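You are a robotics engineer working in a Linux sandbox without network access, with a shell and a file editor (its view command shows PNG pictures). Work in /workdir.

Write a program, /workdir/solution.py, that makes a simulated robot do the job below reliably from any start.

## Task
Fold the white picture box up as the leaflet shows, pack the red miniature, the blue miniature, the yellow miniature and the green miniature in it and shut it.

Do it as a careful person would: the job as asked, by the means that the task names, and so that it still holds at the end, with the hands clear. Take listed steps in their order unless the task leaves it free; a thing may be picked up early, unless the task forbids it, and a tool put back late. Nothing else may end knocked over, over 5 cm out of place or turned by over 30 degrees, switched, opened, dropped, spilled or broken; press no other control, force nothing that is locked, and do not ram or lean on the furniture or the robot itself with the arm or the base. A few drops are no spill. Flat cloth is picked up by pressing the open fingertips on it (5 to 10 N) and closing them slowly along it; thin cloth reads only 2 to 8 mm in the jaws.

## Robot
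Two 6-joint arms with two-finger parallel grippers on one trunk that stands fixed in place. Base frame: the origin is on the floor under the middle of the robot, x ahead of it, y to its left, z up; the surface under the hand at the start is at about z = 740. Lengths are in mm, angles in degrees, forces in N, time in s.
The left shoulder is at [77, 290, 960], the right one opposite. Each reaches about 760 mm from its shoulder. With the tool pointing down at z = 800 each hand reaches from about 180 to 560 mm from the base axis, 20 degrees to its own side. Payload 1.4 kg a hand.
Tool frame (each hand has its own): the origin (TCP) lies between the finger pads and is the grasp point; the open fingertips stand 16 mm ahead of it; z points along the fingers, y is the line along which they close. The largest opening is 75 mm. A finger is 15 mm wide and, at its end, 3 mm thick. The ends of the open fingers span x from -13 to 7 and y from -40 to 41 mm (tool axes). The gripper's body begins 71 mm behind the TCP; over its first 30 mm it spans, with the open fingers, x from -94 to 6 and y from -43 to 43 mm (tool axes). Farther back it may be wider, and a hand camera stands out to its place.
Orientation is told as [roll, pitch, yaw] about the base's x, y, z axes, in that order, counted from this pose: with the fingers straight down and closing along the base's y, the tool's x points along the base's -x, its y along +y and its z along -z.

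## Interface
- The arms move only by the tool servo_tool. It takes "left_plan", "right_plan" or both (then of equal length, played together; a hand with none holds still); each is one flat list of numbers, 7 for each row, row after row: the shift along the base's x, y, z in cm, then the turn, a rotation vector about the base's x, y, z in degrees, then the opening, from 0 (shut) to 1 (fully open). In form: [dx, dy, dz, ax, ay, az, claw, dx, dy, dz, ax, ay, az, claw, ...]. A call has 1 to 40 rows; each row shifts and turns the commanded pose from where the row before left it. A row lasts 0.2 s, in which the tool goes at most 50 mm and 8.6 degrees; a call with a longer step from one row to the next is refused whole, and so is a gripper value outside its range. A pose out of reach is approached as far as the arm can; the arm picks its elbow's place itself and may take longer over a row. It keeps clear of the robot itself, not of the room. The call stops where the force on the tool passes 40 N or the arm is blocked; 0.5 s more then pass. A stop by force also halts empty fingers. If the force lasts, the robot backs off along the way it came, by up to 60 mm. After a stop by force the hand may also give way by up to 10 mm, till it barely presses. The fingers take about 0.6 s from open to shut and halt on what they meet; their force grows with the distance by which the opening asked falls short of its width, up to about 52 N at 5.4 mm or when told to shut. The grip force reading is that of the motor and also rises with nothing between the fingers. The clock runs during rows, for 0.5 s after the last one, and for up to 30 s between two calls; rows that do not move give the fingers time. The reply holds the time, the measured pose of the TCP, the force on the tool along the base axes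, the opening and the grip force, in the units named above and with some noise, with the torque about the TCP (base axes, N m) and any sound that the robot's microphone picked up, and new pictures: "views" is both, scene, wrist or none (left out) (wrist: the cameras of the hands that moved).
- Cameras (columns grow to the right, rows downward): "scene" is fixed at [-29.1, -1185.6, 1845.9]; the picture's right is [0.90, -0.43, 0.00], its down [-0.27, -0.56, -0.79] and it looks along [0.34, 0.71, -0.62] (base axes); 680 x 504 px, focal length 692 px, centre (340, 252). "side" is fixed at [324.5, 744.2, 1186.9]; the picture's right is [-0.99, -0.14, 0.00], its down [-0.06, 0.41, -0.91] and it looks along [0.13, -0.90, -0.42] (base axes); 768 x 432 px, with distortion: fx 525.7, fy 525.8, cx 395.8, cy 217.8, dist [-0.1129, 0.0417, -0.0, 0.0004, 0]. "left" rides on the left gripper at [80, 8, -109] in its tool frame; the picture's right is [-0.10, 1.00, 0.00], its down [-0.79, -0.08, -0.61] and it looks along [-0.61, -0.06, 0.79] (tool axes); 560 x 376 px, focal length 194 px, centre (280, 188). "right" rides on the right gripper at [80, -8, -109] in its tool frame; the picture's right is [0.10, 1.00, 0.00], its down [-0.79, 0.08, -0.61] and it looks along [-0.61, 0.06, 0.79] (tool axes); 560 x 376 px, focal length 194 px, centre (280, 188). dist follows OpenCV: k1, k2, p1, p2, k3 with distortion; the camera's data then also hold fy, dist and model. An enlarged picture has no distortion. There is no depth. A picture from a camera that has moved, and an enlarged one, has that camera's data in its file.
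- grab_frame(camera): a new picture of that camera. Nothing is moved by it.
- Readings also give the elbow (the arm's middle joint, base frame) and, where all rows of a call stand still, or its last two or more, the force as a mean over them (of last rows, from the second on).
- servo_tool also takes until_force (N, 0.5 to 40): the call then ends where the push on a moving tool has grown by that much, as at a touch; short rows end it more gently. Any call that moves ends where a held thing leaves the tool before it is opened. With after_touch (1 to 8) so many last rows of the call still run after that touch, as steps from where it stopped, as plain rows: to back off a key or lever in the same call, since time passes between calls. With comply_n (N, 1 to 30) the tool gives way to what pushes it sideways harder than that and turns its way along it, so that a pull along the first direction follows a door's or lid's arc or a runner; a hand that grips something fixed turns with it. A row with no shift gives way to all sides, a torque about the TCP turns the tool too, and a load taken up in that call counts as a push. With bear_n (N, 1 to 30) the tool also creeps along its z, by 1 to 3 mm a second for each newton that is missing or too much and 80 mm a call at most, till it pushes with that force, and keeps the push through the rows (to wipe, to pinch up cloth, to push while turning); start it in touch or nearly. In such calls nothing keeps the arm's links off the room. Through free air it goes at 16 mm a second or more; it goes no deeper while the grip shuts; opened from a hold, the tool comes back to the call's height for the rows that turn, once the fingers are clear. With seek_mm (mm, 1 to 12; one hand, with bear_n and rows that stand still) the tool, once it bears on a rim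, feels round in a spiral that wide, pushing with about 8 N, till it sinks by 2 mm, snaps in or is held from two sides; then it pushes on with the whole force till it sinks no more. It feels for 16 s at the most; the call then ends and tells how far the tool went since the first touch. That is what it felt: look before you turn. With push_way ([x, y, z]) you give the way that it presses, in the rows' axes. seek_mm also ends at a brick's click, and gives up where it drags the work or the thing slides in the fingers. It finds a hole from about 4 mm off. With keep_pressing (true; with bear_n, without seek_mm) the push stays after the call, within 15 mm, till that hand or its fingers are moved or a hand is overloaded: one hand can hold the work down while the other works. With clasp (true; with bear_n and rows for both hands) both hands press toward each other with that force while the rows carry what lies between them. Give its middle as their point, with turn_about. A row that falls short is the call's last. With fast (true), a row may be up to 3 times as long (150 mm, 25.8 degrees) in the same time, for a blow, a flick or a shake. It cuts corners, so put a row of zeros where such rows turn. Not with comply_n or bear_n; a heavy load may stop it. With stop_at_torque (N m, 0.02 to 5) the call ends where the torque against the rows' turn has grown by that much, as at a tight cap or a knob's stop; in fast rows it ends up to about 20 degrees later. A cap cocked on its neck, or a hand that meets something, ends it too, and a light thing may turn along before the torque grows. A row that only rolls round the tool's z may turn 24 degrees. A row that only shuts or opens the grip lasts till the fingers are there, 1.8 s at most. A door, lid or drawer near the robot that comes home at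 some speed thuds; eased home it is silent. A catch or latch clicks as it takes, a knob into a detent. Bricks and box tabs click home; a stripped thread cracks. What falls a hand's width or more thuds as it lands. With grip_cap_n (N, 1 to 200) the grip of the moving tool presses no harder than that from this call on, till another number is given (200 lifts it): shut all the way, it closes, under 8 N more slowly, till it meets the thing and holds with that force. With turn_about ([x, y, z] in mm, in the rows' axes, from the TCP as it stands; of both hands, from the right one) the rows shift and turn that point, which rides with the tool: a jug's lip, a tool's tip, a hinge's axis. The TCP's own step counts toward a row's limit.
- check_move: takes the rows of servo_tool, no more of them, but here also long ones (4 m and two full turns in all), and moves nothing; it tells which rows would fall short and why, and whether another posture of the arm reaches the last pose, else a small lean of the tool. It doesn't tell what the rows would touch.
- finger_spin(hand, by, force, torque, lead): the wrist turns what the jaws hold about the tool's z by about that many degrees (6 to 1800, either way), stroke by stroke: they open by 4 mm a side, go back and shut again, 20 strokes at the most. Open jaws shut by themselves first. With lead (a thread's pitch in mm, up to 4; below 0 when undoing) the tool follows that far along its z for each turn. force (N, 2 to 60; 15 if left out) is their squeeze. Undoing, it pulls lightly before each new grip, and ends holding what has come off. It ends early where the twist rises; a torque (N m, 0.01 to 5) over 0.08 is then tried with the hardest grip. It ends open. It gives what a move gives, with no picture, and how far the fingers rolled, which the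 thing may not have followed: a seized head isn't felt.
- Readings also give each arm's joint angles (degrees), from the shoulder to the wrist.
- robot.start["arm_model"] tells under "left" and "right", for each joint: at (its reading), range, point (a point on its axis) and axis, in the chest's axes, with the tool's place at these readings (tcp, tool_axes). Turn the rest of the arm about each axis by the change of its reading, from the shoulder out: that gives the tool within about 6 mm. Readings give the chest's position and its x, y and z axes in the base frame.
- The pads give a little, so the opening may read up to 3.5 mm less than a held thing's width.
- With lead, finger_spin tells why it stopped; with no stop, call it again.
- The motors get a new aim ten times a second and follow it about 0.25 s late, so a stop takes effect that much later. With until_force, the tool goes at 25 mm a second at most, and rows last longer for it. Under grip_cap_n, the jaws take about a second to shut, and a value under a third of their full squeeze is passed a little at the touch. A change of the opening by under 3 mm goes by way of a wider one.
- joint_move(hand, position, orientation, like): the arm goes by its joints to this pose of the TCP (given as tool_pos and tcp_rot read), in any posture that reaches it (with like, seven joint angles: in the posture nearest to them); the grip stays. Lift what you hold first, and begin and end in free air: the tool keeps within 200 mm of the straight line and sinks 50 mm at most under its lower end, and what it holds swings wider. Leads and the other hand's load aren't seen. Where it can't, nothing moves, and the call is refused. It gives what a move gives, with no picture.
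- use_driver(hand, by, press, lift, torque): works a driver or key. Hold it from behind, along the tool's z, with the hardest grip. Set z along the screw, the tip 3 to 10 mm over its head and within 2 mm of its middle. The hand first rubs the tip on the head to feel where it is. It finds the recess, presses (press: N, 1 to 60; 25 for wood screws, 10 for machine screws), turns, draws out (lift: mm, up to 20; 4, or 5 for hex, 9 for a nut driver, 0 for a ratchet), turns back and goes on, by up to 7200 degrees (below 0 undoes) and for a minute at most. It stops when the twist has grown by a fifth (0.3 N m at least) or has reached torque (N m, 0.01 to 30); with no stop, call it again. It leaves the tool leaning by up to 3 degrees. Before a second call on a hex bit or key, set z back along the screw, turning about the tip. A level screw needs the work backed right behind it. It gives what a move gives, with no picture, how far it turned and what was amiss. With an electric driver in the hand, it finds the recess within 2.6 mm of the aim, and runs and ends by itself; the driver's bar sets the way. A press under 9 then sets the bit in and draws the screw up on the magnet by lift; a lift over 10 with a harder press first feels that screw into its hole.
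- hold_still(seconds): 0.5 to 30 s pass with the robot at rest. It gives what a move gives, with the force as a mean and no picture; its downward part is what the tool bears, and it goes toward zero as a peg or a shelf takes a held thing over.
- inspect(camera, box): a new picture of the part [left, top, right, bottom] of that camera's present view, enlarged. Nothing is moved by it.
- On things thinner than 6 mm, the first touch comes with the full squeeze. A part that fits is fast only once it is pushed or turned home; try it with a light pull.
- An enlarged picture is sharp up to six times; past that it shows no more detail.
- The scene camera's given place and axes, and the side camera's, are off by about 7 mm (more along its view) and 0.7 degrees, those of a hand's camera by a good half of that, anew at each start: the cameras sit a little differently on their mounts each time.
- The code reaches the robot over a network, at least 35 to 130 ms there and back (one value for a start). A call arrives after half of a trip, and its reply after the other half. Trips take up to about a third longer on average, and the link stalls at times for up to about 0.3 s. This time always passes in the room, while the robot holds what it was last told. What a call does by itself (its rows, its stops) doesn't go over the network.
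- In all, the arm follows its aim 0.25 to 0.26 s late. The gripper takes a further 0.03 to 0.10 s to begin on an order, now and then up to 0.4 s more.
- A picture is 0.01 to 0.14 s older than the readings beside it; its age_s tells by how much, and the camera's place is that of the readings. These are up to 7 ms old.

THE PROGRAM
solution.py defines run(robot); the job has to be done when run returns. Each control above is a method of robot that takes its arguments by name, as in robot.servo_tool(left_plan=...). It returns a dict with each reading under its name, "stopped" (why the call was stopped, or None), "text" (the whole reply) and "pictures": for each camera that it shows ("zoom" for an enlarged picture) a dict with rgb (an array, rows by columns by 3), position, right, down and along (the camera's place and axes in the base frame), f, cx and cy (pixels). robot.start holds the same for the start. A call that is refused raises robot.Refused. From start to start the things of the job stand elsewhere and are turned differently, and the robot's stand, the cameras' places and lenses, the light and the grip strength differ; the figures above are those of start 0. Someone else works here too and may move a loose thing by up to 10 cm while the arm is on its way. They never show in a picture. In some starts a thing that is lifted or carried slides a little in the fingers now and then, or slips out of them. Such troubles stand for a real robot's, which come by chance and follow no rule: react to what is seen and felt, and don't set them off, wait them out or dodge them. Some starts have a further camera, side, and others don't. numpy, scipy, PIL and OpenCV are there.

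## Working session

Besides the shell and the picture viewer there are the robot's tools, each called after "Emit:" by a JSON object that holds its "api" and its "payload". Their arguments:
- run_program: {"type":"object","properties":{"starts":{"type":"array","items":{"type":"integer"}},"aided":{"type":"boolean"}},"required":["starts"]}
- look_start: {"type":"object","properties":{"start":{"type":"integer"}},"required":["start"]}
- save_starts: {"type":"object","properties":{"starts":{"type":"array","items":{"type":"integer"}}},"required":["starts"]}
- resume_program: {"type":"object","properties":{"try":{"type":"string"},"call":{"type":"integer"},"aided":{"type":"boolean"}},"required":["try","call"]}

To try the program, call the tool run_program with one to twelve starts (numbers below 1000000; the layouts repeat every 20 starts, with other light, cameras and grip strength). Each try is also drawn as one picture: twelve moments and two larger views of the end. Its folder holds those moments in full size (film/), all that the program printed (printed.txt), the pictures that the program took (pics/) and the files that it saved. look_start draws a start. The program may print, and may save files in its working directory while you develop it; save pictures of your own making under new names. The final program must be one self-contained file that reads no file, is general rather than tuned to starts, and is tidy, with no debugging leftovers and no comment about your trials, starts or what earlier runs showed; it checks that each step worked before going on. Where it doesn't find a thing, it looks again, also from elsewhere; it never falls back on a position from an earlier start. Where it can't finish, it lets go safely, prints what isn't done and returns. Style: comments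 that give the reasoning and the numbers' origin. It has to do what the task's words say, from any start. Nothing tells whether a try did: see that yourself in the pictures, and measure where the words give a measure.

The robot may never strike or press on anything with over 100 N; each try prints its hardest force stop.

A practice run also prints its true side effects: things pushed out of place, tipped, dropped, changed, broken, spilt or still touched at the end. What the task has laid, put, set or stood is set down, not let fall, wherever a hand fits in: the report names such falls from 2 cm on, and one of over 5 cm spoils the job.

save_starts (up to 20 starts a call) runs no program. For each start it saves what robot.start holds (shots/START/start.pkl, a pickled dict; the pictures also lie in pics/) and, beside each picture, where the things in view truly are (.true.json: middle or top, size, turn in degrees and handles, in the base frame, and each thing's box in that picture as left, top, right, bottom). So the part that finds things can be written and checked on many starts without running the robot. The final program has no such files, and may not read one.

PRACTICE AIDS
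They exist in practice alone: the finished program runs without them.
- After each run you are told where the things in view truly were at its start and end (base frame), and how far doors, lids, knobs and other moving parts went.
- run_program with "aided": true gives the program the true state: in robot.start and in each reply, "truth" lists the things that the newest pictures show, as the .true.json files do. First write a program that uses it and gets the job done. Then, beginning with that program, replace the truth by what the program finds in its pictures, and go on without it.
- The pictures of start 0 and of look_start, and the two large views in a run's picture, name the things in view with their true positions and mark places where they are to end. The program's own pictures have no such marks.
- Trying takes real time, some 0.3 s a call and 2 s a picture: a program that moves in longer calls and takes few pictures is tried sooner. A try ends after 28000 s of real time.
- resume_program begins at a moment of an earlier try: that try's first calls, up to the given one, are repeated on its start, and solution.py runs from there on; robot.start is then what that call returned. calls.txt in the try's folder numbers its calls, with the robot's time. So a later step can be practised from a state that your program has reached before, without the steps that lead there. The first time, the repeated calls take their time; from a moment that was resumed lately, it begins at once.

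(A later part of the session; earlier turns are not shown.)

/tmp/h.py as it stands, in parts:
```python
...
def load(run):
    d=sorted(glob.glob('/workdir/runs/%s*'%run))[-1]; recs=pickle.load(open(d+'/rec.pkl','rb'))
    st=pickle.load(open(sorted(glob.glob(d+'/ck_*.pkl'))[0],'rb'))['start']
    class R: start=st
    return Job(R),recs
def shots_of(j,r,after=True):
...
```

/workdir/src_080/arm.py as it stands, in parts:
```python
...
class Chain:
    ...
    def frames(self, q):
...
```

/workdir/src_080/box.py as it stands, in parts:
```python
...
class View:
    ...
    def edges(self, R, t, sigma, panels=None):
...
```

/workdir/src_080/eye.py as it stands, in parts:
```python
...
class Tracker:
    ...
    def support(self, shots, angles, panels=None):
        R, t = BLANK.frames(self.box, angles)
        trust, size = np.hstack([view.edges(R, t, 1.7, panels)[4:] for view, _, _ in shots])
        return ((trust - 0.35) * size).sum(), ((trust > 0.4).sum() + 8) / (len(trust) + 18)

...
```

```bash
cd /workdir; cat > /tmp/ps.py <<'E'
exec(open('/tmp/h.py').read())
import collections
TN=None
rows=[]
for d in sorted(glob.glob('/workdir/runs/07[5-7]_start*')+glob.glob('/workdir/runs/080_start*'))[int(sys.argv[1])::2]:
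    try: j,recs=load(os.path.basename(d))
    except Exception as e: continue
    for r in recs:
        sh=shots_of(j,r); R,t=j.eye.frames()
        E=[v.edges(R,t,1.7) for v,_,_ in sh]; keep=np.concatenate([e[0] for e in E]); w=np.concatenate([(e[4]-.35)*e[5] for e in E])
        for i,n in enumerate(BLANK.names):
            if n not in r['truth']: continue
            m=BLANK.owner[keep]==i; s=w[m].sum(); err=j.eye.angles[i]-r['truth'][n]
            best=None
            if s<-2:
                c=[]
                for a in np.arange(-20,125,3.):
                    b=j.eye.angles.copy(); b[i]=a; c.append((*j.eye.support(sh,b,BLANK.moves[:,i]),a))
                best=max(c)+(j.eye.support(sh,j.eye.angles,BLANK.moves[:,i])[0],)
            rows.append((os.path.basename(d),r['n'],n,s,m.sum(),err,r['truth'][n],best))
pickle.dump(rows,open('/tmp/ps%s.pkl'%sys.argv[1],'wb'))
E
time (python3 /tmp/ps.py 0 & python3 /tmp/ps.py 1; wait)
python3 - <<'E'
import pickle,numpy as np
R=pickle.load(open('/tmp/ps0.pkl','rb'))+pickle.load(open('/tmp/ps1.pkl','rb'))
print(len(R))
for th in(-2,-3,-4,-5,-6):
    A=[r for r in R if r[3]<th]; print(th,len(A),'wrong>12:',sum(abs(r[5])>12 for r in A))
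print('all wrong>12',sum(abs(r[5])>12 for r in R))
for r in R:
    if r[7] and r[7][0]-r[7][3]>6 and r[7][1]>0.55: print(r[0],r[1],r[2],'s%.0f n%d err%.0f'%r[3:6],'-> sup %.0f sh %.2f (was %.0f) newerr %.0f'%(r[7][0],r[7][1],r[7][3],r[7][2]-r[6]))
E
```

```text
29988
-2 891 wrong>12: 239
-3 722 wrong>12: 218
-4 589 wrong>12: 195
-5 437 wrong>12: 174
-6 339 wrong>12: 156
all wrong>12 961
075_start40 23 side+ s-2 n51 err1 -> sup 23 sh 0.73 (was 12) newerr -7
075_start40 25 side+ s-3 n51 err2 -> sup 23 sh 0.86 (was 9) newerr -4
075_start40 31 side+ s-4 n51 err1 -> sup 22 sh 0.83 (was 9) newerr -4
075_start40 33 side+ s-4 n51 err2 -> sup 22 sh 0.83 (was 9) newerr -4
075_start42 27 side+ s-2 n51 err-4 -> sup 15 sh 0.72 (was 4) newerr -10
075_start42 30 side+ s-5 n51 err16 -> sup 13 sh 0.68 (was -0) newerr 0
075_start42 70 flap s-4 n53 err0 -> sup 12 sh 0.70 (was -4) newerr 125
075_start42 82 side+ s-3 n21 err-1 -> sup 8 sh 0.70 (was -5) newerr -55
075_start42 86 heel- s-4 n28 err-0 -> sup 6 sh 0.63 (was -4) newerr -85
075_start44 71 heel+ s-6 n31 err-1 -> sup 8 sh 0.67 (was -6) newerr -92
075_start44 78 inner s-4 n45 err3 -> sup 11 sh 0.63 (was -4) newerr 11
075_start44 88 inner s-3 n71 err4 -> sup 40 sh 0.87 (was -3) newerr -43
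075_start46 42 side+ s-10 n110 err-68 -> sup 35 sh 0.70 (was 5) newerr 28
075_start46 46 side+ s-11 n42 err-67 -> sup 2 sh 0.56 (was -12) newerr 19
075_start46 61 heel- s-8 n62 err-0 -> sup 7 sh 0.56 (was -8) newerr -85
075_start46 63 front s-7 n34 err38 -> sup 12 sh 0.58 (was -12) newerr -22
075_start46 63 inner s-4 n35 err66 -> sup 9 sh 0.67 (was -4) newerr 92
075_start46 65 inner s-24 n124 err69 -> sup 5 sh 0.56 (was -24) newerr 120
075_start46 65 heel+ s-8 n62 err101 -> sup 3 sh 0.56 (was -8) newerr 11
075_start46 74 top s-5 n33 err28 -> sup 11 sh 0.61 (was -5) newerr 39
075_start46 75 top s-10 n66 err24 -> sup 30 sh 0.66 (was -27) newerr -27
075_start46 75 inner s-17 n124 err96 -> sup 16 sh 0.79 (was -17) newerr 118
075_start46 75 heel- s-13 n62 err2 -> sup 9 sh 0.68 (was -13) newerr -109
075_start46 78 side+ s-7 n25 err24 -> sup 9 sh 0.71 (was -7) newerr 33
075_start48 41 heel- s-4 n25 err0 -> sup 2 sh 0.57 (was -4) newerr -96
075_start48 53 inner s-2 n46 err2 -> sup 21 sh 0.86 (was -2) newerr 13
075_start48 53 ear+ s-3 n11 err0 -> sup 8 sh 0.68 (was -3) newerr -94
075_start48 55 inner s-2 n46 err3 -> sup 21 sh 0.86 (was -2) newerr 13
075_start48 55 ear+ s-4 n14 err0 -> sup 7 sh 0.66 (was -4) newerr -16
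075_start48 61 flap s-3 n53 err-0 -> sup 7 sh 0.56 (was -3) newerr 125
075_start48 73 heel- s-3 n27 err-0 -> sup 4 sh 0.57 (was -3) newerr -84
075_start48 77 heel+ s-6 n25 err0 -> sup 1 sh 0.57 (was -6) newerr -39
075_start48 77 heel- s-5 n27 err0 -> sup 5 sh 0.62 (was -5) newerr -84
075_start50 46 side- s-5 n29 err0 -> sup 10 sh 0.66 (was 0) newerr -12
075_start50 54 heel- s-6 n31 err0 -> sup 4 sh 0.66 (was -6) newerr -94
075_start50 55 inner s-4 n33 err-0 -> sup 8 sh 0.58 (was -4) newerr 10
075_start50 57 inner s-4 n31 err-0 -> sup 3 sh 0.57 (was -4) newerr 13
075_start50 63 inner s-3 n24 err-0 -> sup 8 sh 0.70 (was -3) newerr -65
075_start50 69 inner s-5 n37 err-1 -> sup 18 sh 0.86 (was -5) newerr -63
075_start50 70 heel+ s-3 n35 err1 -> sup 6 sh 0.60 (was -3) newerr -28
075_start50 75 inner s-6 n35 err-1 -> sup 6 sh 0.57 (was -6) newerr 9
075_start50 88 heel- s-5 n27 err-0 -> sup 4 sh 0.57 (was -5) newerr -85
075_start50 89 inner s-11 n62 err0 -> sup 29 sh 0.73 (was -11) newerr -51
075_start50 89 heel- s-3 n62 err-0 -> sup 6 sh 0.62 (was -3) newerr -91
075_start50 92 inner s-6 n34 err-1 -> sup 23 sh 0.77 (was -6) newerr -53
075_start50 92 heel+ s-8 n62 err1 -> sup 3 sh 0.61 (was -8) newerr -91
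076_start52 166 heel+ s-4 n31 err95 -> sup 5 sh 0.63 (was -4) newerr 6
076_start52 169 side- s-3 n38 err0 -> sup 20 sh 0.86 (was 2) newerr -13
076_start52 175 heel+ s-9 n31 err96 -> sup 4 sh 0.61 (was -9) newerr -0
076_start52 176 heel+ s-10 n31 err96 -> sup 5 sh 0.71 (was -10) newerr -0
076_start52 177 heel- s-9 n62 err125 -> sup 17 sh 0.78 (was -9) newerr -0
076_start52 179 heel- s-10 n28 err125 -> sup 6 sh 0.69 (was -10) newerr -0
076_start52 179 wing- s-4 n12 err2 -> sup 2 sh 0.58 (was -4) newerr 75
076_start52 180 top s-3 n21 err29 -> sup 8 sh 0.62 (was -3) newerr -68
076_start52 181 heel+ s-16 n62 err97 -> sup 9 sh 0.65 (was -16) newerr 3
076_start52 181 heel- s-14 n57 err125 -> sup 11 sh 0.78 (was -14) newerr -0
076_start52 186 heel+ s-15 n62 err97 -> sup 14 sh 0.75 (was -15) newerr -0
076_start52 186 heel- s-12 n50 err125 -> sup 10 sh 0.76 (was -12) newerr -0
076_start52 188 heel+ s-14 n62 err97 -> sup 10 sh 0.66 (was -14) newerr 3
076_start52 188 heel- s-13 n55 err125 -> sup 10 sh 0.76 (was -13) newerr -0
076_start52 190 heel+ s-3 n31 err97 -> sup 5 sh 0.71 (was -3) newerr -0
076_start52 191 heel+ s-11 n31 err97 -> sup 6 sh 0.76 (was -11) newerr -0
076_start52 192 heel- s-10 n62 err124 -> sup 17 sh 0.81 (was -10) newerr -0
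076_start52 194 heel- s-9 n29 err125 -> sup 8 sh 0.75 (was -9) newerr 3
076_start52 195 heel- s-18 n62 err125 -> sup 21 sh 0.82 (was -18) newerr 0
076_start52 197 heel+ s-7 n23 err95 -> sup 6 sh 0.80 (was -7) newerr -0
076_start52 198 heel+ s-10 n31 err95 -> sup 6 sh 0.71 (was -10) newerr -0
076_start52 199 heel- s-13 n62 err124 -> sup 18 sh 0.84 (was -13) newerr 0
076_start52 201 heel- s-9 n30 err124 -> sup 8 sh 0.73 (was -9) newerr -3
076_start52 202 heel- s-18 n62 err124 -> sup 21 sh 0.82 (was -18) newerr 0
076_start52 204 heel+ s-6 n22 err95 -> sup 5 sh 0.76 (was -6) newerr -0
076_start52 205 heel+ s-11 n31 err95 -> sup 6 sh 0.73 (was -11) newerr -0
076_start52 206 heel- s-14 n62 err124 -> sup 18 sh 0.85 (was -14) newerr 0
076_start52 208 heel- s-7 n28 err125 -> sup 9 sh 0.74 (was -7) newerr 3
076_start54 49 inner s-3 n32 err-1 -> sup 11 sh 0.63 (was -3) newerr 9
076_start54 51 inner s-5 n47 err-1 -> sup 5 sh 0.62 (was -5) newerr -99
076_start54 57 inner s-8 n41 err-1 -> sup 14 sh 0.82 (was -8) newerr -72
076_start54 60 inner s-8 n56 err-1 -> sup 18 sh 0.84 (was -8) newerr -57
076_start54 63 inner s-2 n16 err-1 -> sup 9 sh 0.75 (was -2) newerr 12
076_start54 66 inner s-5 n37 err-2 -> sup 10 sh 0.64 (was -5) newerr 12
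076_start54 68 inner s-10 n47 err-2 -> sup 8 sh 0.58 (was -10) newerr -45
076_start54 70 inner s-5 n32 err-2 -> sup 8 sh 0.62 (was -5) newerr 12
076_start54 80 inner s-9 n62 err-0 -> sup 20 sh 0.68 (was -9) newerr 9
076_start54 83 inner s-4 n35 err-2 -> sup 25 sh 0.78 (was -4) newerr -67
076_start58 46 side- s-4 n32 err-0 -> sup 12 sh 0.69 (was 2) newerr -14
076_start58 51 front s-11 n51 err38 -> sup 8 sh 0.56 (was -19) newerr 20
076_start58 51 top s-8 n33 err43 -> sup 10 sh 0.61 (was -8) newerr 54
076_start58 52 front s-12 n51 err43 -> sup 7 sh 0.57 (was -20) newerr 26
076_start58 52 top s-8 n33 err43 -> sup 6 sh 0.58 (was -8) newerr 54
076_start58 54 heel- s-2 n61 err0 -> sup 4 sh 0.58 (was -2) newerr -103
076_start58 62 ear- s-3 n45 err2 -> sup 3 sh 0.56 (was -3) newerr -74
076_start58 65 ear- s-3 n44 err3 -> sup 3 sh 0.59 (was -3) newerr -77
076_start58 67 front s-11 n51 err41 -> sup 3 sh 0.56 (was -5) newerr 53
076_start58 67 heel+ s-4 n18 err-3 -> sup 3 sh 0.65 (was -4) newerr -108
076_start58 74 inner s-3 n74 err47 -> sup 8 sh 0.61 (was -3) newerr -90
076_start58 76 inner s-5 n33 err22 -> sup 5 sh 0.65 (was -5) newerr -39
076_start62 57 front s-10 n51 err37 -> sup 8 sh 0.56 (was -18) newerr 17
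076_start62 57 top s-7 n30 err43 -> sup 13 sh 0.61 (was -7) newerr 54
076_start62 59 front s-3 n71 err45 -> sup 27 sh 0.65 (was 9) newerr -8
076_start62 64 ear- s-2 n52 err12 -> sup 6 sh 0.64 (was -2) newerr -5
076_start62 66 ear- s-3 n52 err12 -> sup 5 sh 0.62 (was -3) newerr -5
076_start62 68 front s-13 n49 err49 -> sup 8 sh 0.57 (was -28) newerr -40
076_start62 68 inner s-17 n57 err35 -> sup 8 sh 0.74 (was -17) newerr -36
076_start62 84 ear- s-3 n27 err2 -> sup 4 sh 0.58 (was -3) newerr -63
076_start62 91 ear- s-4 n26 err1 -> sup 4 sh 0.60 (was -4) newerr -63
077_start66 31 side+ s-4 n51 err0 -> sup 15 sh 0.70 (was 5) newerr -4
077_start66 66 inner s-6 n57 err116 -> sup 7 sh 0.60 (was -6) newerr -11
077_start66 68 inner s-7 n33 err116 -> sup 1 sh 0.57 (was -7) newerr 80
077_start66 77 front s-7 n31 err35 -> sup 4 sh 0.66 (was -16) newerr -4
077_start66 79 front s-6 n32 err34 -> sup 5 sh 0.66 (was -15) newerr -8
077_start66 80 front s-10 n45 err35 -> sup 15 sh 0.60 (was -11) newerr 1
077_start72 60 inner s-3 n24 err-1 -> sup 13 sh 0.77 (was -3) newerr -69
077_start72 69 inner s-2 n36 err-2 -> sup 11 sh 0.70 (was -2) newerr 12
077_start72 73 inner s-7 n40 err-2 -> sup 12 sh 0.67 (was -7) newerr 12
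077_start72 83 inner s-7 n64 err-0 -> sup 22 sh 0.71 (was -7) newerr 9
077_start76 78 inner s-5 n60 err2 -> sup 15 sh 0.64 (was -5) newerr 14
077_start76 83 flap s-12 n63 err-1 -> sup 12 sh 0.70 (was -12) newerr -44
077_start76 90 inner s-5 n62 err-0 -> sup 20 sh 0.76 (was -5) newerr 10
077_start78 62 heel- s-6 n29 err0 -> sup 3 sh 0.63 (was -6) newerr -92
077_start78 72 heel+ s-3 n32 err1 -> sup 4 sh 0.58 (was -3) newerr -25
077_start78 77 heel+ s-4 n31 err2 -> sup 8 sh 0.65 (was -4) newerr -94
077_start78 87 inner s-10 n51 err1 -> sup 1 sh 0.57 (was -10) newerr 16
077_start78 93 heel- s-4 n26 err-1 -> sup 4 sh 0.62 (was -4) newerr -83
077_start78 94 inner s-7 n62 err2 -> sup 26 sh 0.70 (was -7) newerr -47
077_start80 69 inner s-5 n47 err-0 -> sup 7 sh 0.67 (was -5) newerr 13
077_start80 71 inner s-8 n60 err-1 -> sup 18 sh 0.66 (was -8) newerr 10
077_start80 81 inner s-2 n47 err-1 -> sup 39 sh 0.85 (was -2) newerr -50
077_start80 84 inner s-5 n58 err-1 -> sup 27 sh 0.79 (was -5) newerr -51
077_start82 23 ear+ s-2 n32 err12 -> sup 9 sh 0.74 (was -2) newerr 2
077_start82 24 side+ s-3 n51 err-2 -> sup 15 sh 0.68 (was 4) newerr -4
077_start82 32 side- s-6 n33 err-1 -> sup 12 sh 0.69 (was -3) newerr -17
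077_start82 47 heel- s-2 n40 err-0 -> sup 5 sh 0.57 (was -2) newerr -88
077_start82 59 heel+ s-4 n35 err2 -> sup 4 sh 0.57 (was -4) newerr -26
077_start82 61 heel+ s-5 n31 err2 -> sup 4 sh 0.56 (was -5) newerr -89
077_start82 64 inner s-4 n36 err1 -> sup 8 sh 0.59 (was -4) newerr 10
077_start82 66 heel+ s-5 n31 err4 -> sup 2 sh 0.57 (was -5) newerr -92
077_start82 71 heel+ s-7 n26 err3 -> sup 4 sh 0.59 (was -7) newerr 25
077_start82 73 inner s-9 n55 err1 -> sup 2 sh 0.58 (was -9) newerr 17
077_start82 73 side+ s-5 n20 err-1 -> sup 8 sh 0.70 (was -5) newerr -7
077_start82 73 heel- s-5 n28 err0 -> sup 4 sh 0.57 (was -5) newerr -82
077_start82 75 inner s-2 n44 err1 -> sup 15 sh 0.81 (was -2) newerr 35
077_start82 77 side+ s-6 n20 err-0 -> sup 3 sh 0.60 (was -11) newerr -58
077_start82 77 heel- s-5 n28 err-0 -> sup 5 sh 0.60 (was -5) newerr -82
080_start100 49 inner s-3 n38 err0 -> sup 13 sh 0.72 (was -3) newerr 10
080_start100 60 inner s-3 n39 err0 -> sup 16 sh 0.84 (was -3) newerr -59
080_start100 63 inner s-2 n25 err-0 -> sup 8 sh 0.58 (was -2) newerr 10
080_start100 66 inner s-5 n33 err-2 -> sup 5 sh 0.60 (was -5) newerr 13
080_start100 68 inner s-6 n45 err-2 -> sup 7 sh 0.60 (was -6) newerr -44
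080_start100 70 inner s-9 n60 err-2 -> sup 20 sh 0.72 (was -9) newerr 10
080_start100 80 inner s-4 n50 err-1 -> sup 34 sh 0.79 (was -4) newerr -53
080_start102 34 side+ s-3 n51 err1 -> sup 18 sh 0.74 (was 1) newerr -1
080_start102 44 side- s-4 n31 err-0 -> sup 11 sh 0.69 (was -1) newerr -16
080_start102 58 heel- s-5 n25 err1 -> sup 2 sh 0.57 (was -5) newerr -100
080_start102 59 heel- s-3 n36 err1 -> sup 6 sh 0.63 (was -3) newerr -94
080_start102 61 inner s-4 n40 err-1 -> sup 6 sh 0.55 (was -4) newerr 9
080_start102 67 inner s-3 n24 err-1 -> sup 9 sh 0.73 (was -3) newerr -69
080_start102 70 inner s-3 n35 err-1 -> sup 9 sh 0.70 (was -3) newerr -42
080_start102 76 inner s-5 n34 err-2 -> sup 6 sh 0.70 (was -5) newerr 12
080_start102 83 heel+ s-7 n23 err3 -> sup 2 sh 0.56 (was -7) newerr 26
080_start102 85 side+ s-5 n20 err-1 -> sup 8 sh 0.70 (was -5) newerr -58
080_start102 85 heel- s-6 n28 err-0 -> sup 2 sh 0.56 (was -6) newerr -88
080_start102 89 side+ s-5 n19 err-0 -> sup 4 sh 0.65 (was -8) newerr -58
080_start102 89 heel- s-6 n28 err-1 -> sup 4 sh 0.61 (was -6) newerr -91
080_start102 93 inner s-3 n38 err-2 -> sup 25 sh 0.81 (was -3) newerr -58
080_start102 93 flap s-5 n36 err-5 -> sup 7 sh 0.64 (was -5) newerr -59
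080_start104 42 side- s-5 n30 err0 -> sup 10 sh 0.67 (was -3) newerr -16
080_start104 55 side+ s-5 n32 err1 -> sup 11 sh 0.70 (was -5) newerr 26
080_start104 57 inner s-5 n47 err-1 -> sup 4 sh 0.60 (was -5) newerr -96
080_start104 61 heel+ s-5 n33 err-1 -> sup 3 sh 0.56 (was -5) newerr -24
080_start104 63 inner s-8 n42 err-1 -> sup 12 sh 0.80 (was -8) newerr -66
080_start104 66 inner s-7 n55 err-1 -> sup 17 sh 0.81 (was -7) newerr -60
080_start104 69 heel+ s-4 n31 err2 -> sup 8 sh 0.65 (was -4) newerr -96
080_start104 74 inner s-4 n47 err-2 -> sup 8 sh 0.56 (was -4) newerr 12
080_start104 76 inner s-9 n44 err-3 -> sup 12 sh 0.62 (was -9) newerr 9
080_start104 79 inner s-9 n45 err-3 -> sup 1 sh 0.57 (was -9) newerr 12
080_start104 81 inner s-6 n47 err-3 -> sup 2 sh 0.58 (was -6) newerr 15
080_start104 85 side+ s-5 n23 err-1 -> sup 7 sh 0.74 (was -13) newerr -79
080_start106 50 inner s-6 n38 err-1 -> sup 15 sh 0.82 (was -6) newerr -54
080_start106 53 inner s-8 n54 err-1 -> sup 17 sh 0.84 (was -8) newerr -60
080_start106 56 inner s-4 n22 err-1 -> sup 8 sh 0.64 (was -4) newerr 12
080_start106 59 inner s-3 n34 err-1 -> sup 11 sh 0.69 (was -3) newerr 12
080_start106 73 inner s-7 n71 err6 -> sup 22 sh 0.81 (was -7) newerr 16
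080_start106 76 inner s-8 n44 err-2 -> sup 24 sh 0.81 (was -8) newerr -49
080_start108 53 heel- s-4 n26 err0 -> sup 2 sh 0.57 (was -4) newerr -96
080_start108 60 heel+ s-2 n32 err0 -> sup 5 sh 0.61 (was -2) newerr -24
080_start108 63 heel+ s-3 n32 err0 -> sup 4 sh 0.57 (was -3) newerr -22
080_start108 75 inner s-2 n26 err1 -> sup 7 sh 0.57 (was -2) newerr 11
080_start108 80 inner s-9 n52 err2 -> sup 2 sh 0.60 (was -9) newerr 17
080_start108 80 heel- s-5 n26 err-0 -> sup 4 sh 0.59 (was -5) newerr -84
080_start108 84 heel- s-4 n27 err-1 -> sup 6 sh 0.64 (was -4) newerr -84
080_start108 85 inner s-8 n62 err2 -> sup 22 sh 0.75 (was -8) newerr 14
080_start108 85 heel- s-8 n62 err-0 -> sup 8 sh 0.68 (was -8) newerr -90
080_start110 48 heel- s-7 n29 err1 -> sup 9 sh 0.76 (was -7) newerr -96
080_start110 49 front s-10 n81 err42 -> sup 47 sh 0.71 (was 28) newerr -5
075_start41 19 ear+ s-2 n13 err14 -> sup 6 sh 0.67 (was -2) newerr 53
075_start43 45 top s-6 n28 err37 -> sup 16 sh 0.71 (was -6) newerr -60
075_start43 60 front s-16 n51 err36 -> sup 8 sh 0.56 (was -5) newerr 51
075_start43 73 heel- s-2 n56 err-2 -> sup 4 sh 0.57 (was -2) newerr -99
075_start45 34 side- s-4 n32 err-1 -> sup 11 sh 0.68 (was -3) newerr -18
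075_start45 47 side+ s-8 n35 err0 -> sup 9 sh 0.60 (was 0) newerr 33
075_start45 48 top s-5 n31 err45 -> sup 12 sh 0.61 (was -5) newerr 91
075_start45 49 top s-7 n30 err46 -> sup 12 sh 0.65 (was -7) newerr 91
075_start45 49 side+ s-9 n40 err0 -> sup 9 sh 0.59 (was -2) newerr 42
075_start47 27 side+ s-5 n51 err2 -> sup 26 sh 0.89 (was 7) newerr -2
075_start47 30 side+ s-5 n51 err3 -> sup 20 sh 0.82 (was -2) newerr -2
075_start47 36 side- s-6 n33 err-2 -> sup 11 sh 0.70 (was -5) newerr -19
075_start47 48 inner s-3 n53 err-0 -> sup 14 sh 0.74 (was -3) newerr 9
075_start47 52 heel+ s-6 n31 err-2 -> sup 4 sh 0.60 (was -6) newerr -24
075_start47 54 heel+ s-5 n32 err-2 -> sup 4 sh 0.56 (was -5) newerr -24
075_start47 56 inner s-4 n40 err-1 -> sup 14 sh 0.80 (was -4) newerr -69
075_start47 64 inner s-2 n40 err-1 -> sup 20 sh 0.84 (was -2) newerr -67
075_start47 64 flap s-2 n20 err0 -> sup 7 sh 0.68 (was -2) newerr -13
075_start47 72 inner s-2 n27 err-1 -> sup 9 sh 0.67 (was -2) newerr 8
075_start47 74 inner s-4 n56 err-1 -> sup 11 sh 0.70 (was -4) newerr 12
075_start47 79 inner s-7 n51 err1 -> sup 2 sh 0.60 (was -7) newerr 15
075_start47 84 inner s-7 n62 err2 -> sup 26 sh 0.70 (was -7) newerr -54
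075_start47 84 heel- s-6 n62 err-0 -> sup 5 sh 0.65 (was -6) newerr -86
075_start47 87 inner s-3 n48 err1 -> sup 26 sh 0.81 (was -3) newerr -53
075_start49 54 side+ s-2 n51 err-2 -> sup 14 sh 0.66 (was 0) newerr -6
075_start49 57 ear+ s-2 n19 err13 -> sup 8 sh 0.73 (was -2) newerr -0
075_start51 31 heel+ s-3 n27 err12 -> sup 4 sh 0.58 (was -3) newerr 4
075_start51 45 top s-3 n30 err43 -> sup 12 sh 0.61 (was -3) newerr 90
075_start51 46 top s-3 n31 err43 -> sup 12 sh 0.64 (was -3) newerr 75
075_start51 60 inner s-7 n46 err87 -> sup 7 sh 0.56 (was -7) newerr 96
075_start51 67 inner s-12 n92 err87 -> sup 3 sh 0.56 (was -12) newerr 96
076_start53 73 heel- s-6 n34 err1 -> sup 6 sh 0.63 (was -6) newerr -88
076_start53 75 inner s-2 n46 err-1 -> sup 8 sh 0.73 (was -2) newerr 16
076_start53 81 inner s-7 n39 err-1 -> sup 10 sh 0.69 (was -7) newerr -69
076_start53 90 inner s-3 n36 err-0 -> sup 11 sh 0.65 (was -3) newerr 13
076_start53 92 inner s-8 n52 err-0 -> sup 6 sh 0.66 (was -8) newerr 25
076_start53 103 heel- s-4 n28 err-1 -> sup 5 sh 0.63 (was -4) newerr -85
076_start53 104 inner s-8 n62 err2 -> sup 25 sh 0.67 (was -8) newerr -59
076_start55 45 top s-7 n30 err43 -> sup 12 sh 0.61 (was -7) newerr 54
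076_start55 46 top s-9 n31 err44 -> sup 13 sh 0.65 (was -9) newerr -53
076_start55 48 ear+ s-3 n20 err4 -> sup 10 sh 0.72 (was -3) newerr -15
076_start55 50 front s-4 n51 err65 -> sup 30 sh 0.70 (was -3) newerr -14
076_start55 52 front s-4 n51 err69 -> sup 22 sh 0.67 (was -2) newerr -4
076_start55 68 inner s-7 n31 err37 -> sup 7 sh 0.67 (was -7) newerr -4
076_start55 69 ear- s-2 n32 err-10 -> sup 10 sh 0.68 (was -2) newerr 3
076_start55 72 inner s-2 n120 err-14 -> sup 14 sh 0.60 (was -2) newerr 25
076_start55 74 ear- s-5 n14 err-11 -> sup 4 sh 0.63 (was -5) newerr 33
076_start57 49 front s-11 n51 err35 -> sup 9 sh 0.57 (was -18) newerr 18
076_start57 49 top s-7 n33 err43 -> sup 11 sh 0.59 (was -7) newerr 54
076_start57 50 front s-11 n51 err39 -> sup 8 sh 0.59 (was -18) newerr 22
076_start57 50 top s-7 n33 err43 -> sup 9 sh 0.59 (was -7) newerr 54
076_start57 60 front s-6 n51 err72 -> sup 30 sh 0.71 (was -7) newerr -9
076_start57 75 inner s-5 n29 err10 -> sup 6 sh 0.67 (was -5) newerr -55
076_start57 80 inner s-6 n26 err14 -> sup 6 sh 0.67 (was -6) newerr -47
076_start57 85 inner s-5 n28 err-3 -> sup 6 sh 0.67 (was -5) newerr -66
076_start59 39 ear+ s-5 n32 err12 -> sup 8 sh 0.66 (was -5) newerr 2
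076_start59 43 front s-11 n51 err37 -> sup 10 sh 0.56 (was -18) newerr 17
076_start59 43 top s-7 n30 err43 -> sup 12 sh 0.60 (was -7) newerr 54
076_start59 44 top s-8 n33 err43 -> sup 7 sh 0.58 (was -8) newerr 55
076_start59 45 top s-3 n29 err43 -> sup 7 sh 0.56 (was -3) newerr -53
076_start59 57 inner s-5 n32 err-6 -> sup 5 sh 0.63 (was -5) newerr -69
076_start59 60 front s-5 n39 err37 -> sup 20 sh 0.70 (was -12) newerr -10
076_start59 65 front s-5 n41 err34 -> sup 15 sh 0.63 (was -14) newerr -4
076_start59 65 inner s-9 n80 err-59 -> sup 11 sh 0.68 (was -9) newerr 51
076_start59 72 inner s-5 n32 err18 -> sup 5 sh 0.65 (was -5) newerr -40
076_start61 43 side- s-4 n31 err1 -> sup 11 sh 0.69 (was -3) newerr -16
076_start61 48 side- s-2 n26 err-0 -> sup 11 sh 0.69 (was 2) newerr -11
076_start61 55 top s-8 n33 err44 -> sup 10 sh 0.61 (was -8) newerr 55
076_start61 56 top s-9 n33 err43 -> sup 7 sh 0.58 (was -9) newerr 54
076_start61 58 inner s-10 n96 err55 -> sup 11 sh 0.59 (was -10) newerr 46
076_start61 60 inner s-9 n91 err59 -> sup 10 sh 0.60 (was -9) newerr -95
076_start61 66 inner s-3 n40 err45 -> sup 7 sh 0.65 (was -3) newerr -8
076_start61 67 inner s-6 n102 err47 -> sup 21 sh 0.66 (was -6) newerr 38
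076_start61 67 side- s-10 n87 err7 -> sup 17 sh 0.65 (was -15) newerr -1
076_start61 81 inner s-7 n111 err62 -> sup 16 sh 0.61 (was -7) newerr 50
076_start61 81 heel- s-5 n51 err-3 -> sup 2 sh 0.58 (was -5) newerr -111
076_start61 91 inner s-6 n37 err62 -> sup 3 sh 0.58 (was -6) newerr 3
076_start63 81 heel- s-5 n52 err-0 -> sup 5 sh 0.61 (was -5) newerr -97
076_start63 86 top s-6 n33 err44 -> sup 13 sh 0.63 (was -6) newerr 55
076_start63 87 front s-10 n51 err39 -> sup 10 sh 0.60 (was -18) newerr 20
076_start63 87 top s-8 n30 err43 -> sup 11 sh 0.60 (was -8) newerr 55
076_start63 88 front s-9 n51 err42 -> sup 9 sh 0.60 (was -17) newerr 23
076_start63 88 top s-7 n33 err43 -> sup 7 sh 0.56 (was -7) newerr 55
076_start63 89 heel- s-9 n47 err1 -> sup 5 sh 0.59 (was -9) newerr -84
076_start63 91 heel- s-7 n49 err3 -> sup 6 sh 0.63 (was -7) newerr -84
076_start63 101 ear+ s-5 n16 err-1 -> sup 5 sh 0.59 (was -5) newerr -86
076_start63 104 inner s-5 n106 err60 -> sup 8 sh 0.55 (was -5) newerr -56
076_start63 104 heel- s-4 n52 err0 -> sup 6 sh 0.61 (was -4) newerr -96
076_start63 108 inner s-5 n31 err39 -> sup 6 sh 0.68 (was -5) newerr -18
077_start69 27 side+ s-2 n51 err2 -> sup 25 sh 0.85 (was 8) newerr -2
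077_start69 56 inner s-2 n26 err-0 -> sup 13 sh 0.82 (was -2) newerr -59
077_start69 65 inner s-3 n37 err-1 -> sup 9 sh 0.65 (was -3) newerr 13
077_start69 67 inner s-4 n46 err-0 -> sup 7 sh 0.61 (was -4) newerr 13
077_start69 69 inner s-5 n32 err-0 -> sup 6 sh 0.61 (was -5) newerr 10
077_start69 74 heel- s-3 n28 err-1 -> sup 5 sh 0.59 (was -3) newerr -84
077_start69 78 heel- s-5 n27 err-1 -> sup 6 sh 0.62 (was -5) newerr -84
077_start69 79 inner s-10 n62 err2 -> sup 21 sh 0.67 (was -10) newerr -53
077_start75 51 side- s-3 n33 err0 -> sup 10 sh 0.69 (was -1) newerr -20
077_start75 63 heel- s-6 n27 err1 -> sup 3 sh 0.60 (was -6) newerr -92
077_start75 70 heel+ s-5 n31 err0 -> sup 4 sh 0.60 (was -5) newerr -27
077_start75 72 inner s-5 n42 err1 -> sup 11 sh 0.78 (was -5) newerr -60
077_start75 73 heel+ s-6 n31 err1 -> sup 3 sh 0.58 (was -6) newerr -27
077_start75 75 inner s-3 n55 err1 -> sup 17 sh 0.82 (was -3) newerr -45
077_start75 76 heel+ s-4 n34 err1 -> sup 3 sh 0.57 (was -4) newerr -24
077_start75 78 inner s-6 n29 err1 -> sup 8 sh 0.55 (was -6) newerr 9
077_start75 81 inner s-3 n36 err-0 -> sup 9 sh 0.64 (was -3) newerr 12
077_start75 90 inner s-11 n48 err3 -> sup 1 sh 0.57 (was -11) newerr 16
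077_start75 90 heel- s-5 n26 err-1 -> sup 4 sh 0.57 (was -5) newerr -80
077_start75 95 inner s-7 n71 err3 -> sup 21 sh 0.72 (was -7) newerr 13
077_start75 95 heel- s-8 n62 err-0 -> sup 8 sh 0.71 (was -8) newerr -86
077_start75 98 inner s-4 n46 err-1 -> sup 19 sh 0.74 (was -4) newerr -52
077_start77 62 inner s-2 n39 err0 -> sup 19 sh 0.85 (was -2) newerr -66
077_start77 65 heel+ s-5 n31 err1 -> sup 6 sh 0.64 (was -5) newerr -79
077_start77 68 inner s-3 n30 err-2 -> sup 7 sh 0.57 (was -3) newerr 10
077_start77 72 inner s-5 n32 err-2 -> sup 14 sh 0.67 (was -5) newerr 10
077_start77 81 heel- s-4 n26 err-1 -> sup 5 sh 0.61 (was -4) newerr -84
077_start77 82 heel- s-6 n62 err-1 -> sup 6 sh 0.57 (was -6) newerr -87
077_start79 58 inner s-3 n45 err-0 -> sup 8 sh 0.59 (was -3) newerr 12
077_start79 64 inner s-6 n39 err1 -> sup 12 sh 0.79 (was -6) newerr -62
077_start79 77 inner s-5 n33 err2 -> sup 9 sh 0.66 (was -5) newerr 14
077_start79 82 inner s-9 n52 err3 -> sup 2 sh 0.60 (was -9) newerr 16
077_start79 86 heel- s-2 n27 err-1 -> sup 7 sh 0.65 (was -2) newerr -82
077_start79 87 inner s-7 n62 err3 -> sup 26 sh 0.83 (was -7) newerr 14
077_start81 63 heel- s-6 n27 err1 -> sup 2 sh 0.58 (was -6) newerr -97
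077_start81 72 inner s-3 n27 err-1 -> sup 12 sh 0.75 (was -3) newerr -66
077_start81 85 inner s-5 n32 err-1 -> sup 10 sh 0.65 (was -5) newerr 9
077_start81 88 heel+ s-5 n21 err2 -> sup 2 sh 0.57 (was -5) newerr 27
077_start81 90 inner s-9 n52 err1 -> sup 2 sh 0.60 (was -9) newerr 15
077_start81 90 heel- s-6 n26 err-1 -> sup 4 sh 0.61 (was -6) newerr -88
077_start81 94 heel- s-5 n27 err-1 -> sup 6 sh 0.62 (was -5) newerr -88
077_start81 95 inner s-9 n62 err1 -> sup 26 sh 0.84 (was -9) newerr 12
077_start81 95 heel- s-5 n60 err-2 -> sup 7 sh 0.74 (was -5) newerr -94
077_start83 31 side+ s-3 n50 err-1 -> sup 24 sh 0.79 (was 8) newerr -2
077_start83 67 inner s-2 n10 err-26 -> sup 9 sh 0.75 (was -2) newerr 81
080_start101 58 heel- s-6 n28 err0 -> sup 3 sh 0.62 (was -6) newerr -93
080_start101 80 inner s-5 n35 err0 -> sup 9 sh 0.61 (was -5) newerr 13
080_start101 85 heel- s-3 n26 err-0 -> sup 3 sh 0.57 (was -3) newerr -81
080_start101 89 heel- s-3 n27 err-1 -> sup 6 sh 0.67 (was -3) newerr -84
080_start101 90 inner s-7 n62 err2 -> sup 25 sh 0.80 (was -7) newerr 13
080_start103 61 inner s-7 n40 err-1 -> sup 15 sh 0.82 (was -7) newerr -72
080_start103 64 inner s-5 n32 err-1 -> sup 18 sh 0.85 (was -5) newerr -69
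080_start103 67 inner s-4 n18 err-1 -> sup 7 sh 0.69 (was -4) newerr 12
080_start103 70 inner s-4 n37 err-1 -> sup 8 sh 0.63 (was -4) newerr 12
080_start103 72 inner s-5 n40 err-1 -> sup 8 sh 0.59 (was -5) newerr 12
080_start103 74 inner s-9 n43 err-1 -> sup 10 sh 0.70 (was -9) newerr 13
080_start103 84 inner s-7 n71 err1 -> sup 30 sh 0.73 (was -7) newerr -50
080_start103 87 inner s-4 n40 err-2 -> sup 27 sh 0.83 (was -4) newerr -55
080_start105 24 side+ s-4 n50 err0 -> sup 25 sh 0.87 (was 14) newerr -3
080_start105 37 side+ s-4 n50 err1 -> sup 22 sh 0.75 (was 12) newerr -3
080_start105 63 inner s-10 n54 err-2 -> sup 11 sh 0.67 (was -10) newerr 8
080_start105 71 inner s-9 n44 err-2 -> sup 16 sh 0.83 (was -9) newerr -67
080_start105 72 heel+ s-3 n32 err1 -> sup 3 sh 0.57 (was -3) newerr -24
080_start105 74 inner s-6 n55 err-2 -> sup 20 sh 0.85 (was -6) newerr -61
080_start105 77 inner s-5 n29 err-2 -> sup 9 sh 0.74 (was -5) newerr 11
080_start105 77 heel+ s-4 n31 err2 -> sup 8 sh 0.67 (was -4) newerr -102
080_start105 80 inner s-5 n38 err-4 -> sup 11 sh 0.64 (was -5) newerr 11
080_start105 80 heel+ s-3 n52 err2 -> sup 5 sh 0.58 (was -3) newerr -90
080_start105 93 heel- s-4 n28 err-1 -> sup 5 sh 0.62 (was -4) newerr -84
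080_start105 94 inner s-9 n62 err2 -> sup 33 sh 0.79 (was -9) newerr -52
080_start105 97 inner s-3 n45 err-4 -> sup 29 sh 0.77 (was -3) newerr -45
080_start107 54 ear+ s-3 n32 err36 -> sup 4 sh 0.56 (was -3) newerr -0
080_start107 62 ear+ s-9 n32 err36 -> sup 7 sh 0.68 (was -9) newerr -0
080_start107 63 ear+ s-7 n32 err37 -> sup 4 sh 0.63 (was -7) newerr 3
080_start107 64 ear+ s-8 n32 err37 -> sup 8 sh 0.70 (was -8) newerr -0
080_start107 65 ear+ s-5 n48 err37 -> sup 7 sh 0.62 (was -5) newerr 3
080_start107 78 inner s-4 n124 err30 -> sup 7 sh 0.59 (was -4) newerr 48
080_start109 23 side+ s-5 n51 err2 -> sup 16 sh 0.70 (was 3) newerr -4
080_start109 43 heel- s-5 n25 err1 -> sup 2 sh 0.57 (was -5) newerr -97
080_start109 50 heel+ s-4 n31 err0 -> sup 3 sh 0.57 (was -4) newerr -25
080_start109 52 inner s-5 n40 err1 -> sup 11 sh 0.75 (was -5) newerr -54
080_start109 53 heel+ s-3 n31 err1 -> sup 3 sh 0.57 (was -3) newerr -25
080_start109 55 inner s-4 n55 err2 -> sup 18 sh 0.81 (was -4) newerr -53
080_start109 56 heel+ s-3 n33 err1 -> sup 4 sh 0.58 (was -3) newerr -28
080_start109 58 flap s-4 n53 err2 -> sup 9 sh 0.62 (was -4) newerr 125
080_start109 58 heel+ s-2 n31 err1 -> sup 7 sh 0.67 (was -2) newerr -79
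080_start109 61 inner s-4 n38 err1 -> sup 10 sh 0.70 (was -4) newerr 16
080_start109 65 inner s-4 n31 err2 -> sup 6 sh 0.58 (was -4) newerr 13
080_start109 70 heel- s-5 n27 err-1 -> sup 4 sh 0.59 (was -5) newerr -84
080_start109 74 heel- s-4 n27 err-1 -> sup 6 sh 0.63 (was -4) newerr -84
080_start109 75 inner s-9 n62 err2 -> sup 21 sh 0.70 (was -9) newerr 13
080_start111 62 inner s-7 n44 err-1 -> sup 12 sh 0.77 (was -7) newerr -58
080_start111 75 inner s-3 n71 err1 -> sup 14 sh 0.82 (was -3) newerr 12
080_start111 80 heel- s-4 n26 err-1 -> sup 3 sh 0.57 (was -4) newerr -84
080_start111 86 inner s-7 n70 err2 -> sup 25 sh 0.77 (was -7) newerr 12
real	0m55.508s
user	1m42.214s
sys	0m2.413s
```

```bash
cd /workdir; cat > /tmp/ps.py <<'E'
exec(open('/tmp/h.py').read())
out=[]
for d in sorted(glob.glob('/workdir/runs/07[5-7]_start*')+glob.glob('/workdir/runs/080_start*')):
    try: j,recs=load(os.path.basename(d))
    except Exception as e: continue
    for r in recs:
        for n in('ear+','ear-','heel+','heel-'):
            i=BLANK.names.index(n)
            if 9.9<np.sqrt(r['before'][1][4+i,4+i])<10.2 and r['before'][0][4+i]>88 and n in r['truth']:
                sh=shots_of(j,r); s,q=j.eye.support(sh,j.eye.angles,BLANK.moves[:,i]); out.append((q,s,os.path.basename(d),r['n'],n,j.eye.angles[i],r['truth'][n]))
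out.sort(); print(len(out))
for o in out[:14]: print('%.2f %.0f %s %d %s est %.0f true %.0f'%o)
print(np.percentile([o[0] for o in out],[10,25,50,75]))
for o in out:
    if abs(o[5]-o[6])>7 or o[6]<80: print('ERR %.2f %.0f %s %d %s est %.0f true %.0f'%o)
E
python3 /tmp/ps.py
```

```text
180
0.16 -4 075_start46 51 heel+ est 102 true 2
0.31 -4 076_start52 166 heel+ est 97 true 1
0.34 -3 080_start107 54 ear+ est 91 true 55
0.35 -2 076_start52 174 heel- est 126 true 1
0.43 0 080_start107 61 heel- est 91 true 91
0.44 -1 075_start46 46 ear+ est 82 true -9
0.47 2 077_start69 41 heel- est 91 true 92
0.49 0 076_start61 51 heel- est 97 true 98
0.49 1 077_start77 44 heel- est 91 true 92
0.49 1 075_start50 47 heel- est 92 true 92
0.49 2 080_start100 40 heel- est 91 true 91
0.49 3 076_start54 41 heel- est 92 true 91
0.51 3 075_start47 42 heel- est 91 true 91
0.51 3 080_start101 50 heel- est 92 true 92
[0.5 0.6 0.7 0.7]
ERR 0.16 -4 075_start46 51 heel+ est 102 true 2
ERR 0.31 -4 076_start52 166 heel+ est 97 true 1
ERR 0.34 -3 080_start107 54 ear+ est 91 true 55
ERR 0.35 -2 076_start52 174 heel- est 126 true 1
ERR 0.44 -1 075_start46 46 ear+ est 82 true -9
ERR 0.61 6 075_start46 35 ear+ est 30 true -13
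ERR 0.74 10 075_start46 37 ear+ est 62 true -9
ERR 0.76 11 076_start52 170 heel- est 0 true 1
ERR 0.76 11 075_start46 39 ear+ est 61 true -9
ERR 0.78 12 075_start46 41 ear+ est 64 true -9
ERR 0.80 11 076_start52 172 heel- est 1 true 1
ERR 0.80 13 076_start52 168 heel- est 0 true -0
```

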